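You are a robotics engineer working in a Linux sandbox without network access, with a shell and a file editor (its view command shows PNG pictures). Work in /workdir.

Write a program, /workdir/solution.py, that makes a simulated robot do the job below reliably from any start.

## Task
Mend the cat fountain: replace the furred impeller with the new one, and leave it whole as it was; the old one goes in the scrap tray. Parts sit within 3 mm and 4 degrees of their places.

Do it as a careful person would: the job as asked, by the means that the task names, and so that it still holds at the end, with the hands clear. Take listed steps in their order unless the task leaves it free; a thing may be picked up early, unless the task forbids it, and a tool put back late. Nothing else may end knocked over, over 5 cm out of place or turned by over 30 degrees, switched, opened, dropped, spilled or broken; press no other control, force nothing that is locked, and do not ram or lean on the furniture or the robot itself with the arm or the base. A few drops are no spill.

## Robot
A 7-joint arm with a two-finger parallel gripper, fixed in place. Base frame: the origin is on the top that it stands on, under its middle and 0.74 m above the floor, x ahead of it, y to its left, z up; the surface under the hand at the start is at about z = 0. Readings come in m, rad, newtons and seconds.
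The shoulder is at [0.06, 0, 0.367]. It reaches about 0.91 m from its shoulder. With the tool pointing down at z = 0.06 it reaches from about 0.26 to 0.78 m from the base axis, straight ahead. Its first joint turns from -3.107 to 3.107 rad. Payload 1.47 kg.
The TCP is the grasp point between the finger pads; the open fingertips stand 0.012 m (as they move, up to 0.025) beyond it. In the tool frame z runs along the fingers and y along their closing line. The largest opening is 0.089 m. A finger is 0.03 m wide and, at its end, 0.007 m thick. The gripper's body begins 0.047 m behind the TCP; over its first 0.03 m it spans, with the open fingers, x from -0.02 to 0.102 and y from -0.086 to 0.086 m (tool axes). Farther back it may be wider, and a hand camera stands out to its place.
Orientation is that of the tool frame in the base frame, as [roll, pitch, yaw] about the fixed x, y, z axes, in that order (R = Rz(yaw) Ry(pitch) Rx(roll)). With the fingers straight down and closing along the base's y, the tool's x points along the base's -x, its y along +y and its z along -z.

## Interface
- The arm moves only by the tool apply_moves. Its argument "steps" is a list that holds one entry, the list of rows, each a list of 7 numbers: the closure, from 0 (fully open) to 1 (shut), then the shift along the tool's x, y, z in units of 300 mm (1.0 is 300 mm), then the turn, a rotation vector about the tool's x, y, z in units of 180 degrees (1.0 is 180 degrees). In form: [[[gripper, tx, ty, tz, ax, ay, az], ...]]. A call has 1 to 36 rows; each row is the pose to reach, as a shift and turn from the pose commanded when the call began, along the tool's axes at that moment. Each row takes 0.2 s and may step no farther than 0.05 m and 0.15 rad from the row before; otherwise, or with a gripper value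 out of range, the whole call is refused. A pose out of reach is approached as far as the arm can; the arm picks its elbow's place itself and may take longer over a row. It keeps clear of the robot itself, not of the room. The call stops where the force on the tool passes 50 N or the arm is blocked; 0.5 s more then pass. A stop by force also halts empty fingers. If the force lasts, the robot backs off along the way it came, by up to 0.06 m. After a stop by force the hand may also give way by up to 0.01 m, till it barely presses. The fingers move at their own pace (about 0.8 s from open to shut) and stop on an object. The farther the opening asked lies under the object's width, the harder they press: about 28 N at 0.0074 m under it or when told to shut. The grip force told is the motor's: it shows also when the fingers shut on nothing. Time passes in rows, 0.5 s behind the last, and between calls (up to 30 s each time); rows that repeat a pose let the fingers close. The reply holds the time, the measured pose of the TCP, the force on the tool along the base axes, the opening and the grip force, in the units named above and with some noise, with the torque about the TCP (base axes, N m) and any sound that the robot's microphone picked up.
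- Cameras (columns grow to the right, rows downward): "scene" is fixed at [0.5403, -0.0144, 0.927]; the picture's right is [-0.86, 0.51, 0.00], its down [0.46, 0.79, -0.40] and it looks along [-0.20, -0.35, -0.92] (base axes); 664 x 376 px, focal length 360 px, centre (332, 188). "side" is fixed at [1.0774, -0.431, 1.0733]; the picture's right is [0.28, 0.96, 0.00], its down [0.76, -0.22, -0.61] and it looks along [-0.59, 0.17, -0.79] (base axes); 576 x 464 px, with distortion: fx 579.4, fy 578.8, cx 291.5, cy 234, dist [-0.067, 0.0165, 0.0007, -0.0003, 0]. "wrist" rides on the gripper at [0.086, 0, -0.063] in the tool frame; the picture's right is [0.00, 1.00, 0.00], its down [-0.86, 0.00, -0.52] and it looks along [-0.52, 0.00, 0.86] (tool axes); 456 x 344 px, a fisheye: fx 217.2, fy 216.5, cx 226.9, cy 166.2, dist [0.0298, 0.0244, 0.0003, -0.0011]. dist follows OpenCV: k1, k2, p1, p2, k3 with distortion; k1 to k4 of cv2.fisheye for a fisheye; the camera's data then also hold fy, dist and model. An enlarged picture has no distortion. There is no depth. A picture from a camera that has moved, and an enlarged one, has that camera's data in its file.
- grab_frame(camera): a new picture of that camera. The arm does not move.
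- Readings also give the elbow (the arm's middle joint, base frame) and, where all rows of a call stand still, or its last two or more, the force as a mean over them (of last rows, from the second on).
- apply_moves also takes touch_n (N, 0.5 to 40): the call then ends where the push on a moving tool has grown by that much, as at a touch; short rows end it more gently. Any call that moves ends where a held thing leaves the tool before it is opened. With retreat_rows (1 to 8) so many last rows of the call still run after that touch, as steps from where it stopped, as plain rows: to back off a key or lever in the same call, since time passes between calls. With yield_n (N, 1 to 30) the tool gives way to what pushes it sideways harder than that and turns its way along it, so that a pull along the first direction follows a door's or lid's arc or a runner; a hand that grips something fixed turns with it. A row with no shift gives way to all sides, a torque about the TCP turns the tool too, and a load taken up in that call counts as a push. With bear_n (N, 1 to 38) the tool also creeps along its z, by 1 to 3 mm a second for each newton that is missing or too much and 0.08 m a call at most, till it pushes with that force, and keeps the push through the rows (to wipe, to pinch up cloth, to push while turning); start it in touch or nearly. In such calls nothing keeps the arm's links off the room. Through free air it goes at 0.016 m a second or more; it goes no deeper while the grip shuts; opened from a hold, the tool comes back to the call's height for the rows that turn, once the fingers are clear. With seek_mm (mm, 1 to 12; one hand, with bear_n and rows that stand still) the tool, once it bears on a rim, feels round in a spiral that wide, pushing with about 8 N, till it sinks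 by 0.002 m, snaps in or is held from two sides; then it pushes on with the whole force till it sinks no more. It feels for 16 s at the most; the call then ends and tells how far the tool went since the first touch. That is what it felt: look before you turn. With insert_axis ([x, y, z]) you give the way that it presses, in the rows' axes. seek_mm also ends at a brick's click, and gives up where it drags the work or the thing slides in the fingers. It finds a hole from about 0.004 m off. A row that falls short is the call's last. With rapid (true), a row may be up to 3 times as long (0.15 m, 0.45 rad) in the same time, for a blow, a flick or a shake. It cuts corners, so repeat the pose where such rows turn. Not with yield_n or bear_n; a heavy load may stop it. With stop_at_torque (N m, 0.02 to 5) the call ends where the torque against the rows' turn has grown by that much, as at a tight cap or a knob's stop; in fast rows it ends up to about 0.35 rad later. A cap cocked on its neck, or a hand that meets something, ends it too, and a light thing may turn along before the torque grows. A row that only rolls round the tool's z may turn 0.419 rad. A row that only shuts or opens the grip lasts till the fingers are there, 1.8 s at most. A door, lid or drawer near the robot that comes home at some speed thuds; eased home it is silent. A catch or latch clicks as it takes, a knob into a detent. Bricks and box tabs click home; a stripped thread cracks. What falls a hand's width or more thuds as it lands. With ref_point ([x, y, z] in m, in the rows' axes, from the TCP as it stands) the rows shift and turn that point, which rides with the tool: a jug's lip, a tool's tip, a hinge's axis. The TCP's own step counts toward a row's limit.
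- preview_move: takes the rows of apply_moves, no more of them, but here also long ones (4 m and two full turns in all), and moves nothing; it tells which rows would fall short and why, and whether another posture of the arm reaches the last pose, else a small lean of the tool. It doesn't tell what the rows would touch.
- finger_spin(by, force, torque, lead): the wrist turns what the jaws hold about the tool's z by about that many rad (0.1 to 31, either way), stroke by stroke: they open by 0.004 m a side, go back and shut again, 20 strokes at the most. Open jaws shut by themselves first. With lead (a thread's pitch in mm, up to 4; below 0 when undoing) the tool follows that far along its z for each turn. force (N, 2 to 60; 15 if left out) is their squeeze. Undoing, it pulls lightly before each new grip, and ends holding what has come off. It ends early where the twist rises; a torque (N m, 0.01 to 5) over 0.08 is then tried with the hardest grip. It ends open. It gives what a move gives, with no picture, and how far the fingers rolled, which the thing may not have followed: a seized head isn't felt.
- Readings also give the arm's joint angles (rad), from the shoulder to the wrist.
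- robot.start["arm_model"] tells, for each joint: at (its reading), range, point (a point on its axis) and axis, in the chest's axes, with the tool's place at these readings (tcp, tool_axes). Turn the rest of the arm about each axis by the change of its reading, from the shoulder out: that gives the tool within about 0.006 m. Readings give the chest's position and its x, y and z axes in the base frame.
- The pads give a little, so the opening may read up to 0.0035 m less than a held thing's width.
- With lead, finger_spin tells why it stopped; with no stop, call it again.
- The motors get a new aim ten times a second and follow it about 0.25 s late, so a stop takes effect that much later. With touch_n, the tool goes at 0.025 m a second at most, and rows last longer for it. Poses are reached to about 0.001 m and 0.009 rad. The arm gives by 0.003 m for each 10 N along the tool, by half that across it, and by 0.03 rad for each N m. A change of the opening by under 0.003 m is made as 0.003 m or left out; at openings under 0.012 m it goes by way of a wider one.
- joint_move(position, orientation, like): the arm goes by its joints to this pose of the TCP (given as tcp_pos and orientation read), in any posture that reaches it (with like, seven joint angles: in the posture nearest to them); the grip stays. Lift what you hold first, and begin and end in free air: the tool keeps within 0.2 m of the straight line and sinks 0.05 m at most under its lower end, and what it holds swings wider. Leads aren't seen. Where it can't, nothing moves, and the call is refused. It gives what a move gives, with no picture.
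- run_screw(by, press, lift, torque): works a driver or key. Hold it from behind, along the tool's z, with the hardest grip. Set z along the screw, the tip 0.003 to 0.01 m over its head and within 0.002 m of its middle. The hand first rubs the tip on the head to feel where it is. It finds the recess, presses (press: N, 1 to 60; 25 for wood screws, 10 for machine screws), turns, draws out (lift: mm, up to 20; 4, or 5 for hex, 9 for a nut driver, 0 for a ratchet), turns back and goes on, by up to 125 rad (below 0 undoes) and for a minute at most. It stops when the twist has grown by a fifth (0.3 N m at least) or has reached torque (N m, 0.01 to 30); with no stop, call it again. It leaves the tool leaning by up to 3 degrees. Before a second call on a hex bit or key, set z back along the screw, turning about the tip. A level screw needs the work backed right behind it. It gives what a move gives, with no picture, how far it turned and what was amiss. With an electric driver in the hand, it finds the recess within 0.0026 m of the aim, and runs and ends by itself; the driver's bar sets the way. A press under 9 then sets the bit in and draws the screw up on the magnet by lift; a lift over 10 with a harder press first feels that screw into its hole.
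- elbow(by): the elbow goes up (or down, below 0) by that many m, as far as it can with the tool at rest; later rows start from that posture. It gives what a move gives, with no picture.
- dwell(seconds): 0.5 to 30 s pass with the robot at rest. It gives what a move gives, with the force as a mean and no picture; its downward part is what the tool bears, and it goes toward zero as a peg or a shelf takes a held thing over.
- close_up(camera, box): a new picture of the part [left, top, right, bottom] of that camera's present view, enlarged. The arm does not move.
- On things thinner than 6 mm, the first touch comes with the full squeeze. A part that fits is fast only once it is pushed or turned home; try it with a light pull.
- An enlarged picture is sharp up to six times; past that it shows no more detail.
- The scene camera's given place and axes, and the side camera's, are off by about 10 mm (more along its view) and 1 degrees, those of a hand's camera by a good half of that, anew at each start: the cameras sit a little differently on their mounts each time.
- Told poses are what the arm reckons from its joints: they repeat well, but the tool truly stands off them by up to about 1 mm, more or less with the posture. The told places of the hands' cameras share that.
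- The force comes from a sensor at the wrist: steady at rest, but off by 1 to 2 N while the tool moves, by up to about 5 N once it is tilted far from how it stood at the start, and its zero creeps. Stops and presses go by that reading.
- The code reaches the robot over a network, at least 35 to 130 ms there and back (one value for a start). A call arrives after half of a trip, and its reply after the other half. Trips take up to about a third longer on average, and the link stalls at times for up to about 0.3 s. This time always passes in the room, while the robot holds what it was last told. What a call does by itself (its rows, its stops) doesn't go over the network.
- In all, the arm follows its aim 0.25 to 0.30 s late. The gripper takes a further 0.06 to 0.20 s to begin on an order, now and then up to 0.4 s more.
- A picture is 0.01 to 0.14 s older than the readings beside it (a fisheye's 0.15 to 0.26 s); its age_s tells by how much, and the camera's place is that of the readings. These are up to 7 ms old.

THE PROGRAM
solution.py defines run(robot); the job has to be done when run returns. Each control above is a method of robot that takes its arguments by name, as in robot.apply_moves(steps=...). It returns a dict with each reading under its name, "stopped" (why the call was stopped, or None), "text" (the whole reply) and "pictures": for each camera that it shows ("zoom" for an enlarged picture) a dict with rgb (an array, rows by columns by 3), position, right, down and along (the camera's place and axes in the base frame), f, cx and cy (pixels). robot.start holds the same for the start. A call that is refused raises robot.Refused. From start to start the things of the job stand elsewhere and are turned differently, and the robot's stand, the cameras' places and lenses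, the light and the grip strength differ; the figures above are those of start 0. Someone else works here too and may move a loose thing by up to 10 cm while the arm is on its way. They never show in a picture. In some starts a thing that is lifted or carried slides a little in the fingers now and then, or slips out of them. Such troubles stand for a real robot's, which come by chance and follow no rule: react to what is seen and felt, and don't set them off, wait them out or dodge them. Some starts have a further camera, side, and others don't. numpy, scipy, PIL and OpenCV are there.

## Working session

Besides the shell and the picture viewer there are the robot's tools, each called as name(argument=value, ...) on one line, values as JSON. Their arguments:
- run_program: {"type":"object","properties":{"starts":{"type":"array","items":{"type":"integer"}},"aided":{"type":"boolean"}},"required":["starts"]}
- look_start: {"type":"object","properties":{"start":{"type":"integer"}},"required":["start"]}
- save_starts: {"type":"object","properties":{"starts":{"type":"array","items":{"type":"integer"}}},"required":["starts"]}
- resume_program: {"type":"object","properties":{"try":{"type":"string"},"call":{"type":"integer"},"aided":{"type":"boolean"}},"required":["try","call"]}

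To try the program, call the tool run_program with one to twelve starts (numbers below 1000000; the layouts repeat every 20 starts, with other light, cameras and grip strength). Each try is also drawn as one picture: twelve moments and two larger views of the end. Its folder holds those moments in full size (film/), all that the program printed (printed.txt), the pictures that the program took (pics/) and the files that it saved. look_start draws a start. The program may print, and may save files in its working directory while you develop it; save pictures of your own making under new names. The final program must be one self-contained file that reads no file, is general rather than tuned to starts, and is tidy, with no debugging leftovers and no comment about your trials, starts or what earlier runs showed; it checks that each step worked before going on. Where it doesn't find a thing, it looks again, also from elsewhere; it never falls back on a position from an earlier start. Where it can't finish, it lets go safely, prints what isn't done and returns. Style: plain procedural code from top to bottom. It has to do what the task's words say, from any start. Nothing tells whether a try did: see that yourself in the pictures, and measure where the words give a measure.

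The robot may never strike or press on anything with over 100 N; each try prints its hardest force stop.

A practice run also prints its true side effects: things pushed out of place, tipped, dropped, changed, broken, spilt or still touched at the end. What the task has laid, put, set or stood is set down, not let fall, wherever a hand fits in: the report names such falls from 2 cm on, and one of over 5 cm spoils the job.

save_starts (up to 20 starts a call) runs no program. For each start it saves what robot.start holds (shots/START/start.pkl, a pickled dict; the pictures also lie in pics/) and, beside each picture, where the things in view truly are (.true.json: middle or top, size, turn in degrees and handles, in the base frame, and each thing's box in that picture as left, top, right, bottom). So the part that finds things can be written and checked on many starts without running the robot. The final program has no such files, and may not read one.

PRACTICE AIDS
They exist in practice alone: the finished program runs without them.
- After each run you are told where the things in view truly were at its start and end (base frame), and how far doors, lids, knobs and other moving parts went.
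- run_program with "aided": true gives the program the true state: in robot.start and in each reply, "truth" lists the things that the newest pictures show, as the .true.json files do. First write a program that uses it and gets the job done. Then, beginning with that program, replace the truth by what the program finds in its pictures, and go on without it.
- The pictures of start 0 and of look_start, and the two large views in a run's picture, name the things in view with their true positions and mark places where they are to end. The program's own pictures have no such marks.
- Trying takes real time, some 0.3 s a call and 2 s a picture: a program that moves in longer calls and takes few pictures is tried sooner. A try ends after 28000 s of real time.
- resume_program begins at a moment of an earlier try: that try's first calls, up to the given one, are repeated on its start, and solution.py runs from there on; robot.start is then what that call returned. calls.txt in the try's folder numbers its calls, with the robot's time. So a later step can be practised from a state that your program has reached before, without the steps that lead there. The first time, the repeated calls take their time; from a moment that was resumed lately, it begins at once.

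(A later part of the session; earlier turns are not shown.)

```bash
cd /workdir && md5sum solution.py && wc solution.py && ls && ls fin && cat build.sh && cat final.py
```

```text
ea2315c9bfbb3014f128b7271303ca3a  solution.py
 1583  9775 75468 solution.py
G.json
a.png
ba.py
build.sh
data.py
dl.sh
e.py
ed.py
ev.pkl
fin
fin_bak4
fin_bak5
fin_bak6
fin_bak7
final.py
info.txt
lg.sh
lib0.py
maps.pkl
mont.py
mounts.pkl
mounts2.pkl
moves.py
o_cover.txt
o_newimpeller.txt
o_pump.txt
o_spout.txt
ortho.py
pics
rec.pkl
rec2.pkl
rep.sh
runs
sh.py
shots
solution.py
solution_v1.py.txt
solution_v2.py.txt
src
start0
surv.pkl
sv.py
sv2.py
t1.py
t_align.py
t_bas.py
t_bias.py
t_c2.py
t_cand.py
t_disc.py
t_ev.py
t_ev2.py
t_ev3.py
t_fin.py
t_hand.py
t_inv.py
t_iy.py
t_leaf.py
t_leaf2.py
t_lint.py
t_map.py
t_mod.py
t_mov.py
t_plan.py
t_rec.py
t_rec2.py
t_seek.py
t_slid.py
t_srch.py
t_sup.py
t_trav.py
t_wood.py
t_world.py
t_x.py
t_yaw.py
truth.py
v1.png
v2.png
vis.py
a_head.py
b_move.py
c_shapes.py
d_see.py
f_bench.py
g_plan.py
h_look.py
i_job.py
z_debug.py
zz_drop.py
zz_moved.py
zz_off.py
zz_probe.py
zz_reseat.py
zz_torque.py
#!/bin/bash
cd /workdir/fin; cat a_head.py b_move.py c_shapes.py d_see.py f_bench.py g_plan.py h_look.py i_job.py z_debug.py $1 > ../solution.py; cd ..; python -m pyflakes solution.py 2>/dev/null; python -c "import solution"
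import re
parts=[]
for n in 'a_head b_move c_shapes d_see f_bench g_plan h_look i_job'.split():
    L=[l for l in open('/workdir/fin/%s.py'%n).read().split('\n') if '#DEBUG' not in l]
    parts.append('\n'.join(L).strip('\n'))
open('/workdir/solution.py','w').write('\n\n\n'.join(parts)+'\n')
```

```bash
cd /workdir && sed -n 1,520p solution.py
```

```text
"""Mend the cat fountain: take it apart, swap the impeller, put it together again."""
from contextlib import suppress

import cv2
import numpy as np
from scipy import ndimage
from scipy.spatial.transform import Rotation

# The things, in metres.
#   seat: height of the foot in the whole fountain      body: height of the wide part
#   floor: height of the level that others rest on      fold: turning symmetry (0: round)
#   width: thickness where the fingers take it          tip: height of the fingertips over the foot
#   waist: where they take it when it has fallen over   ribs: edges that they go between
#   tint: weights of log red, green and blue that make its edges stand out (basin_tint: in the basin)
#   spot: size of its patch of that tint (or of spot_tint) when it is looked for from afar
PARTS = {
    'spout': dict(seat=0.092, height=0.031, body=0.031, radius=0.0235, width=0.0463, tip=0.010, waist=0.025,
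                  ribs=10, fold=10, tint=(0, 1, -1.2), spot=0.013),
    'dish': dict(seat=0.066, height=0.026, body=0.014, radius=0.090, width=0.0495, tip=0.0130,
                 floor=0.010, fold=18, tint=(-1, 0.5, 1), spot=0.045),
    'filter': dict(seat=0.053, height=0.022, body=0.009, radius=0.066, width=0.039, tip=0.0115,
                   floor=0.009, fold=6, tint=(-1.2, 1.2, -0.2), spot=0.014),
    'carrier': dict(seat=0.050, height=0.030, body=0.013, radius=0.081, width=0.027, tip=0.010,
                    floor=0.0035, fold=24, tint=(-0.8, -0.4, 0.2), spot=0.04, spot_tint=(-1.5, 0, 1.2)),
    'cover': dict(seat=0.019, height=0.089, body=0.028, radius=0.026, width=0.016, tip=0.040, waist=0.052,
                  fold=0, tint=(-0.3, -0.3, 0), spot=0.016),
    'old impeller': dict(seat=0.014, height=0.027, body=0.027, radius=0.011, width=0.022, tip=0.0155, waist=0.020,
                         ribs=6, fold=2, tint=(-1, 0.2, -0.1), basin_tint=(1.4, 0, -1.6),
                         spot=0.007, spot_tint=(0.3, 0.3, -1)),
    'new impeller': dict(seat=0.014, height=0.027, body=0.027, radius=0.011, width=0.022, tip=0.0155, waist=0.020,
                         ribs=6, fold=6, tint=(-1, 0.6, 0), spot=0.007),
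    'pump': dict(seat=0.0, height=0.027, body=0.027, radius=0.026, width=0.043,
                 fold=0, tint=(-0.3, -0.3, 0), spot=0.016),
    'riser': dict(seat=0.092, height=0.016, radius=0.008, fold=0, tint=(-0.3, -0.3, 0)),
    'tray': dict(height=0.022, radius=0.068, fold=2, tint=(0.8, -1, 0), spot=0.028),
}
STACK = ('cover', 'carrier', 'filter', 'dish', 'spout')
DISCS = ('carrier', 'filter', 'dish')
BASIN_RADIUS, BASIN_BORE, BASIN_HEIGHT, BASIN_FLOOR = 0.088, 0.078, 0.072, 0.006
LEAFLET_WIDTH, LEAFLET_HEIGHT, LEAFLET_SLOPE = 0.42, 0.266, 0.55
BENCH_DEPTH = 0.72
TRAY_INSIDE, TRAY_OUTSIDE, TRAY_FLOOR = np.array([0.050, 0.035]), np.array([0.055, 0.040]), 0.004

OPENING = 0.0887
CAMERA = np.array([0.086, 0.0, -0.063])    # in tool axes
SHOULDER = np.array([0.06, 0.0, 0.367])
STAND_LOW, STAND_HIGH = np.array([-0.135, -0.145, 0.0]), np.array([0.145, 0.205, 0.1])
LOOKOUT_HEIGHT = 0.41
UP, FLAT = np.array([0.0, 0.0, 1.0]), np.array([1.0, 1.0, 0.0])
CELL, GRID = 0.01, (141, 141, 30)

arm = {}      # the robot, its commanded pose and opening, what it holds and how, and its last reply
world = {}    # what is known of the bench and of the wrist camera's mount
where = {}    # name -> (foot position, rotation), for the things that are not in the hand
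seated = []   # what is in the fountain, from the pump up


class Stuck(Exception):
    """A step cannot be finished."""


    """A step went amiss and is to be tried again."""


# ---------------------------------------------------------------- geometry

def rot(vector):
    return Rotation.from_rotvec(vector).as_matrix()


def rot_z(angle):
    return rot(np.multiply.outer(angle, UP))


def wrap(angle, period=2 * np.pi):
    return (angle + period / 2) % period - period / 2


def tilt(R):
    return np.arccos(np.clip(R[2, 2], -1, 1))


def upright(name, R):
    """Whether a thing stands flat: the wider it is, the less it may lean."""
    return tilt(R) < min(0.1, 0.004 / PARTS[name]['radius'])


def apart(a, b):
    """Distance between places, on the level."""
    return np.linalg.norm((a - b)[..., :2], axis=-1)


def heading(R):
    return np.arctan2(R[..., 1, 0], R[..., 0, 0])


def bearing(p):
    """Direction of a place as seen from the arm's first joint."""
    return np.arctan2(p[..., 1] - SHOULDER[1], p[..., 0] - SHOULDER[0])


def radial(p):
    """Distance of a place from the arm's first joint, on the level."""
    return apart(p, SHOULDER)


def facing(R):
    """The way that the camera's side of a tool faces, from the fingers' closing line."""
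    return np.arctan2(R[..., 0, 1], -R[..., 1, 1])


def joint_gap(*gaps):
    """Distance from a body, given the distances from its faces along axes at right angles."""
    gaps = np.array(gaps)
    return np.linalg.norm(np.maximum(gaps, 0), axis=0) + np.minimum(gaps.max(axis=0), 0)


def cylinder_gap(points, pose, radius, height, bore=-1.0):
    x, y, z = np.moveaxis((points - pose[0]) @ pose[1], -1, 0)
    out = np.hypot(x, y)
    return joint_gap(np.maximum(out - radius, bore - out), np.maximum(z - height, -z))


def tool_down(yaw, lean=0.0):
    """Fingers down, camera towards yaw; lean swings the fingertips to the camera's side."""
    return rot_z(yaw) @ rot([0.0, -lean, 0.0]) @ np.diag([1.0, -1.0, -1.0])


def fingertip(width):
    """How far the fingertips stand beyond the TCP at this opening."""
    return np.sqrt(0.055 ** 2 - (width / 2 - 0.0089) ** 2) - 0.030


# ---------------------------------------------------------------- moving

def measured():
    reply = arm['reply']
    return np.array(reply['tcp_pos']), Rotation.from_euler('xyz', reply['orientation']).as_matrix()


def force():
    reply = arm['reply']
    return np.array(reply.get('mean force', reply['ft_force']))


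def holding():
    return arm['held'] and arm['reply']['grip_width'] > arm['width'] + 0.004


def heard(sound):
    return any(line.startswith('heard') and sound in line for line in arm['reply']['text'].split('\n'))


def follow(poses, **options):
    """Run through tool poses, one a row. False if the arm stopped or fell short."""
    for first in range(0, len(poses), 36):
        chunk = poses[first:first + 36]
        p0, R0 = arm['p'], arm['R']
        closure = np.clip(1 - arm['width'] / OPENING, 0, 1)
        rows = [[closure, *(R0.T @ (p - p0) / 0.3), *(Rotation.from_matrix(R0.T @ R).as_rotvec() / np.pi)]
                for p, R in chunk]
        reply = arm['reply'] = arm['robot'].apply_moves(steps=[np.array(rows).tolist()], **options)
        arm['p'], arm['R'] = chunk[-1]
        if reply['stopped'] or 'out of reach' in reply['text']:
            arm['p'], arm['R'] = measured()
            return False
    return True


def catch_up():
    """In free air the arm stands where it was sent, so its readings correct the record of that."""
    p, R = measured()
    arm['p'] = arm['p'] + 0.5 * (p - arm['p'])
    arm['R'] = arm['R'] @ rot(0.5 * Rotation.from_matrix(arm['R'].T @ R).as_rotvec())


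def move(p, R=None, step=0.03, rest=1, **options):
    """A straight move, then some rows at rest."""
    p0, R0 = arm['p'], arm['R']
    turn = Rotation.from_matrix(R0.T @ (R0 if R is None else R)).as_rotvec()
    count = int(max(np.linalg.norm(p - p0) / step, np.linalg.norm(turn) / 0.12)) + 1
    shares = [*np.linspace(0, 1, count + 1)[1:], *[1.0] * rest]
    return follow([(p0 + (p - p0) * s, R0 @ rot(turn * s)) for s in shares], **options)


def settle(p, R, within=0.0006):
    """Move to a pose close by, and correct until the readings agree with it."""
    for _ in range(3):
        catch_up()
        move(p, R, step=0.01, rest=2)
        if np.linalg.norm(p - measured()[0]) < within:
            break


def shift_up(by, **options):
    return move(arm['p'] + by * UP, **options)


def set_fingers(width):
    arm['width'] = width
    follow([(arm['p'], arm['R'])])


def wrist_point(p, R):
    """Where the forearm ends, for tool poses in rows."""
    z = R[..., 2]
    out = p - 0.247 * z - SHOULDER
    out = out - z * np.sum(out * z, axis=-1, keepdims=True)
    return p - 0.247 * z - 0.076 * out / np.linalg.norm(out, axis=-1, keepdims=True)


def stretch(p, R):
    return np.linalg.norm(wrist_point(p, R) - SHOULDER, axis=-1)


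def within_reach(p, R):
    """A tool pose, drawn in towards the arm's foot if it is too far out."""
    return p - 1.2 * max(stretch(p, R) - 0.64, 0) * (p - SHOULDER) * FLAT / radial(p), R


def swing(start, end, count):
    """Poses from one tool pose to another that keep off the arm's foot and the wrist's stops."""
    (p0, R0), (p1, R1) = start, end
    b0 = bearing(p0)
    sweep = bearing(p1) - b0
    spin = sweep + wrap(facing(R1) - bearing(p1)) - wrap(facing(R0) - b0)
    lean = Rotation.from_matrix(R0.T @ rot_z(-spin) @ R1).as_rotvec()
    least = min(radial(p0), radial(p1), 0.3)
    poses = []
    for s in np.linspace(0, 1, count + 1)[1:]:
        p = p0 + (p1 - p0) * s
        p = p + (p - SHOULDER) * FLAT * max(0.0, least / radial(p) - 1)
        poses.append(within_reach(p, rot_z(spin * s) @ R0 @ rot(lean * s)))
    return poses


def glide(start, end):
    """swing() in as many rows as a smooth move takes."""
    fine = [start] + swing(start, end, 20)
    length = max(max(np.linalg.norm(b[0] - a[0]) / 0.035, Rotation.from_matrix(a[1].T @ b[1]).magnitude() / 0.13)
                 for a, b in zip(fine, fine[1:]))
    return swing(start, end, int(20 * length) + 1)


def sweep_to(p, R):
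    path = glide((arm['p'], arm['R']), (p, R))
    return follow(path + path[-1:] * 2)


def lookout(way, out=0.3, aside=0.0, lean=0.3):
    """A tool pose high over the bench, so far out along a bearing and so far aside of it."""
    p = SHOULDER * FLAT + rot_z(way) @ [out, aside, LOOKOUT_HEIGHT]
    return p, tool_down(bearing(p), lean)


def rise():
    if arm['p'][2] < LOOKOUT_HEIGHT - 0.01:
        outward = (arm['p'] - SHOULDER) * FLAT / radial(arm['p'])
        shift_up(min(0.1, LOOKOUT_HEIGHT - arm['p'][2]), rest=0)
        move(arm['p'] * FLAT + LOOKOUT_HEIGHT * UP - outward * max(radial(arm['p']) - 0.55, 0))


def raise_elbow():
    """Turns of the hand make the elbow sag to one side; bring it back up, with the tool at rest in free air."""
    elbow = np.array(arm['reply']['elbow']) - SHOULDER
    if abs((elbow @ rot_z(bearing(arm['p'])))[1]) > 0.07:
        with suppress(arm['robot'].Refused):
            arm['reply'] = arm['robot'].elbow(by=0.3)


def twisted():
    joints = arm['reply']['joint angles']
    return abs(joints[2]) > 1.5 or abs(joints[4]) > 1.8


def untwist(way):
    """Go to the lookout on a bearing and bring the arm into its plain posture there."""
    rise()
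    move(arm['p'], rot_z(np.clip(arm['reply']['joint angles'][6], -0.4, 0.4)) @ arm['R'], rest=0)
    p, R = lookout(way, 0.4)
    if not sweep_to(p, R) or twisted():
        with suppress(arm['robot'].Refused):
            arm['reply'] = arm['robot'].joint_move(
                position=p.tolist(), orientation=Rotation.from_matrix(R).as_euler('xyz').tolist(),
                like=[float(way), -0.1, 0, 1.6, 0, 1.1, 0])
            arm['p'], arm['R'] = measured()
            move(p, R, rest=2)
    raise_elbow()


# ---------------------------------------------------------------- shapes

def arc(radius, z, start=0.0, end=2 * np.pi, count=49):
    angles = np.linspace(start, end, count)
    return np.stack([radius * np.cos(angles), radius * np.sin(angles), np.full(count, z)], axis=1)


def drum(*rims):
    """The convex body between some (radius, height) rims."""
    return np.vstack([arc(radius, z)[:-1] for radius, z in rims])


def block(xs, ys, zs):
    return np.stack(np.meshgrid(xs, ys, zs, indexing='ij'), axis=-1).reshape(-1, 3).astype(float)


def repeat(shade, piece, fold):
    return [(shade, piece @ rot_z(k * 2 * np.pi / fold).T) for k in range(fold)]


def impeller_shape(stem_shade, vane_tops):
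    vanes = [(2, block((0, 0.0107), (-0.0008, 0.0008), (0.0169, top)) @ rot_z(k * np.pi / 3).T)
             for k, top in enumerate(vane_tops)]
    return [(stem_shade, drum((0.0072, 0.001), (0.0072, 0.0147))), (2, drum((0.0109, 0.0147), (0.0109, 0.0169))),
            (2, drum((0.0031, 0.0169), (0.0031, 0.0276))), *vanes]


PETAL = np.vstack([block([0.0211], (-0.0053, 0.0053), (0.021, 0.0301)), block([0.024], [0], (0.021, 0.0301))])
FILTER_PAD = np.vstack([arc(0.0625, 0.009, 0.015, np.pi / 3 - 0.015, 9), [0.0016, 0.0009, 0.009]])

# Each thing as convex pieces from the foot up: (shade, corners). A higher shade has more of its tint.
SHAPES = {
    'spout': [(1, drum((0.0138, 0.0005), (0.0138, 0.021))), (1, drum((0.0218, 0.021), (0.0218, 0.0301))),
              *repeat(1, PETAL, 10), (1, drum((0.0065, 0.029), (0.0065, 0.031)))],
    'dish': [(1, drum((0.09, 0.006), (0.09, 0.014))), *repeat(0, arc(0.0024, 0.01, count=13) + [0.072, 0, 0], 18),
             (1, drum((0.0245, 0.01), (0.0245, 0.026)))],
    'filter': [(1, drum((0.0664, 0.009))), *repeat(0, FILTER_PAD, 6), (1, drum((0.0195, 0.009), (0.0195, 0.022)))],
    'carrier': [(1, drum((0.0778, 0.0126))), *repeat(2, block((0.0303, 0.0701), (-0.00125, 0.00125), [0.0035]), 24),
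                (1, drum((0.0135, 0.0035), (0.0135, 0.03)))],
    'cover': [(1, drum((0.0258, 0), (0.0258, 0.027), (0.0247, 0.0283))),
              (1, drum((0.0078, 0.028), (0.0078, 0.0878), (0.0068, 0.0893)))],
    'old impeller': impeller_shape(2, (0.0276, 0.0276, 0.02) * 2),
    'new impeller': impeller_shape(1, (0.0276,) * 6),
    'pump': [(1, drum((0.0266, 0.0054), (0.0266, 0.02))), (1, drum((0.0222, 0.02), (0.0222, 0.027))),
             (2, drum((0.0082, 0.027)))],
    'riser': [(1, drum((0.0078, 0), (0.0078, 0.0148), (0.0068, 0.0163)))],
    'tray': [(1, np.vstack([block((-0.054, 0.054), (-0.033, 0.033), (0, 0.022)),
                            block((-0.048, 0.048), (-0.039, 0.039), (0, 0.022))]))],
}
PLAIN = {'dish': SHAPES['dish'][:1], 'carrier': SHAPES['carrier'][:1],
         'filter': [SHAPES['filter'][0], (0, drum((0.0625, 0.009))), SHAPES['filter'][-1]]}
ROBOT = [block(*zip(STAND_LOW - 0.01, STAND_HIGH + 0.01)), SHOULDER * FLAT + drum((0.08, 0), (0.08, 0.35))]


def corners_of(name, pose):
    return pose[0] + np.vstack([corners for _, corners in SHAPES[name]]) @ pose[1].T


def middle_of(name, pose):
    return pose[0] + pose[1][:, 2] * PARTS[name]['height'] / 2


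def hand_shape(width):
    """The fingers, their links and the palm as convex pieces in tool axes, drawn a little too large."""
    half, end = width / 2, fingertip(width)
    pieces = [block((-0.016, 0.016), (half - 0.0008, half + 0.008), (end + 0.0005, end - 0.05)),
              block((-0.016, 0.016), (half, half + 0.014), (end - 0.019, end - 0.05)),
              np.vstack([block((-0.018, 0.018), (half + 0.002, half + 0.024), (end - 0.04, end - 0.05)),
                         block((-0.018, 0.018), (0.004, 0.03), [-0.085])]),
              np.vstack([block((-0.014, 0.014), (half + 0.02, half + 0.044), (end - 0.06, end - 0.07)),
                         block((-0.014, 0.014), (0.03, 0.05), [-0.10])])]
    palm = block((-0.04, 0.04), (-0.055, 0.055), (-0.064, -0.09))
    return [piece * [1, side, 1] for piece in pieces for side in (-1, 1)] + [palm]


# ---------------------------------------------------------------- seeing

def camera_pose(view, mount=None):
    """Place and axes (right, down, along) of a view's camera, with the wrist camera's mount put right."""
    axes = np.array([view['right'], view['down'], view['along']]).T
    if view['tool'] is None:
        return view['position'], axes
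    mount = world['mount'] if mount is None else mount
    return view['position'] + axes @ mount[:3], axes @ rot(mount[3:])


def project(view, points, mount=None):
    position, axes = camera_pose(view, mount)
    c = (points - position) @ axes
    out = np.hypot(c[..., 0], c[..., 1]) + 1e-9
    k = np.append(view.get('dist', []), np.zeros(5))
    if view.get('model') == 'fisheye':
        angle = np.minimum(np.arctan2(out, c[..., 2]), 1.6)
        radius = angle * np.polyval([k[3], k[2], k[1], k[0], 1], angle ** 2)
    else:
        slope = np.minimum(out / np.maximum(c[..., 2], 1e-6), 1.8)
        radius = slope * np.polyval([k[4], k[1], k[0], 1], slope ** 2)
    return c[..., :2] * (radius / out)[..., None] * [view['f'], view.get('fy', view['f'])] + [view['cx'], view['cy']]


def sample(image, pixels, order=1):
    return ndimage.map_coordinates(image, [pixels[..., 1], pixels[..., 0]], order=order, mode='nearest')


def paint(canvas, corners, value):
    cv2.fillConvexPoly(canvas, cv2.convexHull(np.round(corners * 16).astype(np.int32)), value, shift=4)


def make_view(picture, tool=None, width=OPENING):
    """A picture with its colours as logarithms and a mask of what the hand leaves open."""
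    view = dict(picture, log=np.log(picture['rgb'].astype(np.float32) + 20), tints={}, tool=tool)
    view['open'] = np.zeros(picture['rgb'].shape[:2], np.uint8)
    view['open'][2:-2, 2:-2] = 1
    if view.get('model') == 'fisheye':
        rows, columns = np.indices(view['open'].shape)
        view['open'][np.hypot(columns - view['cx'], rows - view['cy']) > 1.1 * view['f']] = 0
        view['open'][rows > view['cy'] + 0.64 * view['f']] = 0
    if tool is not None:
        for piece in hand_shape(width):
            shares = np.linspace(0, 1, 4)[:, None, None, None]
            edges = (piece[:, None] * shares + piece * (1 - shares)).reshape(-1, 3)
            paint(view['open'], project(view, tool[0] + edges @ tool[1].T), 0)
    return view


def without(view, bodies):
    """A view in which some convex bodies, given by their corners, are masked as well."""
    hidden = np.zeros_like(view['open'])
    for corners in bodies:
        paint(hidden, project(view, corners), 1)
    return dict(view, open=view['open'] * (1 - cv2.dilate(hidden, np.ones((5, 5), np.uint8))), tints={})


def tint_of(name, place):
    """The tint that makes the edges of a thing stand out at a place."""
    in_basin = 'pump' in where and apart(place, where['pump'][0]) < BASIN_BORE
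    return PARTS[name].get('basin_tint' if in_basin else 'tint', PARTS[name]['tint'])


def tinted(view, tint, blur):
    """The picture in a tint, blurred by so many pixels, without what is masked."""
    blur = 2 ** (round(2 * np.log2(max(blur, 0.7))) / 2)
    if (tint, blur) not in view['tints']:
        shown = view['open'].astype(np.float32) + 1e-5
        image, weight = (cv2.GaussianBlur(layer, (0, 0), blur)
                         for layer in (view['log'] @ np.float32(tint) * shown, shown))
        view['tints'][tint, blur] = image / weight
    return view['tints'][tint, blur]


def screened(eye, points):
    """Which points, seen from an eye, lie behind the basin's wall or down in the pump."""
    if 'pump' not in where:
        return np.zeros(len(points), bool)
    sight = (eye - points) / np.linalg.norm(eye - points, axis=-1, keepdims=True)
    rays = points + np.multiply.outer(np.arange(0, 0.12, 0.005), sight)
    return ((cylinder_gap(rays, where['pump'], BASIN_RADIUS, BASIN_HEIGHT, BASIN_BORE + 0.003).min(axis=0) < 0)
            | (cylinder_gap(points, where['pump'], 0.015, PARTS['pump']['height']) < -0.001))


def outline(view, name, pose, count=300, plain=False):
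    """Points on the edges that a thing shows in a view, and picture directions towards less of its tint.

    plain leaves out the holes, spokes and slots of the big parts. Also gives the share of it that is in view.
    """
    pieces = SHAPES[name]
    if plain and name in PLAIN:
        pieces = PLAIN[name]
    cuts = np.cumsum([len(corners) for _, corners in pieces])[:-1]
    local = np.vstack([corners for _, corners in pieces])
    pixels = project(view, pose[0] + local @ pose[1].T)
    low, zoom = pixels.min(axis=0), 480 / max(np.ptp(pixels, axis=0).max(), 1)
    drawn = (pixels - low) * zoom + 10
    layers = list(zip(pieces, np.split(drawn, cuts)))
    from_above = (camera_pose(view)[0] - pose[0]) @ pose[1][:, 2] > PARTS[name]['height'] / 2
    canvas, sides = np.zeros((500, 500), np.uint8), []
    for (shade, corners), flat in layers if from_above else layers[::-1]:
        paint(canvas, flat, shade)
        hull = cv2.convexHull(flat.astype(np.float32), returnPoints=False).ravel()
        both = np.hstack([corners, flat])[hull]
        sides.append(np.stack([both, np.roll(both, -1, axis=0)], axis=1))
    sides = np.concatenate(sides)
    along = sides[:, 1] - sides[:, 0]
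    lengths = np.linalg.norm(along[:, 3:], axis=1) + 1e-9
    marks = (np.arange(2 * count) + 0.5) * lengths.sum() / (2 * count)
    side = np.searchsorted(np.cumsum(lengths), marks)
    spots = sides[side, 1] - along[side] * ((np.cumsum(lengths)[side] - marks) / lengths[side])[:, None]
    normals = along[side, :2:-1] * [1, -1] / lengths[side, None]
    inner, outer = (sample(canvas, spots[:, 3:] + away * normals, 0).astype(int) for away in (-1.8, 1.8))
    shown = (inner != outer) & (sample(view['open'], (spots[:, 3:] - 10) / zoom + low, 0) > 0)
    shown &= ~screened(view['position'], pose[0] + spots[:, :3] @ pose[1].T)
    share = shown.sum() / max((inner != outer).sum(), 1)
    return spots[shown, :3], (normals * np.sign(inner - outer)[:, None])[shown], share


def pixel_size(view, place):
    """Metres to a pixel, at a place."""
    return np.linalg.norm(place - view['position']) / view['f']


def find_edges(view, tint, pixels, normals, reach):
    """For each outline point, how far out the nearest fitting edge lies (pixels), and how clear it is (0 to 1)."""
    step = max(reach / 8, 0.5)
    image = tinted(view, tint, step)
    offsets = np.arange(-11, 12) * step
    profile = sample(image, pixels[:, None] + offsets[:, None] * normals[:, None])
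    drop = profile[:, :-2] - profile[:, 2:]
    peak = (drop[:, 1:-1] >= drop[:, :-2]) & (drop[:, 1:-1] > drop[:, 2:])
    worth = np.sqrt(np.maximum(drop[:, 1:-1], 0)) * peak * np.exp(-0.5 * (offsets[2:-2] / reach) ** 2)
    best = worth.argmax(axis=1) + 1
    before, top, after = (drop[np.arange(len(best)), best + k] for k in (-1, 0, 1))
    between = 0.5 * (after - before) / np.maximum(2 * top - before - after, 1e-6)
    offset = offsets[best + 1] + step * np.clip(between, -1, 1)
    found, across = pixels + offset[:, None] * normals, normals[:, ::-1] * [step, -step]
    slant = sample(image, found + across) - sample(image, found - across)
    clear = np.clip(top / 0.06 - 0.25, 0, 1) * (worth.max(axis=1) > 0) * (np.abs(slant) < 0.7 * top)
    return offset, clear * sample(view['open'], found, 0)


def nudged(pose, change, axes, name):
    """A pose shifted, and turned about the thing's middle, along the given axes."""
    middle = middle_of(name, pose)
    turn = rot(axes @ change[3:6])
    return middle + axes @ change[:3] + turn @ (pose[0] - middle), turn @ pose[1]


def fit(name, views, guess, spread, axes=np.eye(3), reach=0.006, plain=False, mount_spread=0.0):
    """Lay a thing's outline on the edges in some views. Gives its pose and the share of the outline that fits.
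```

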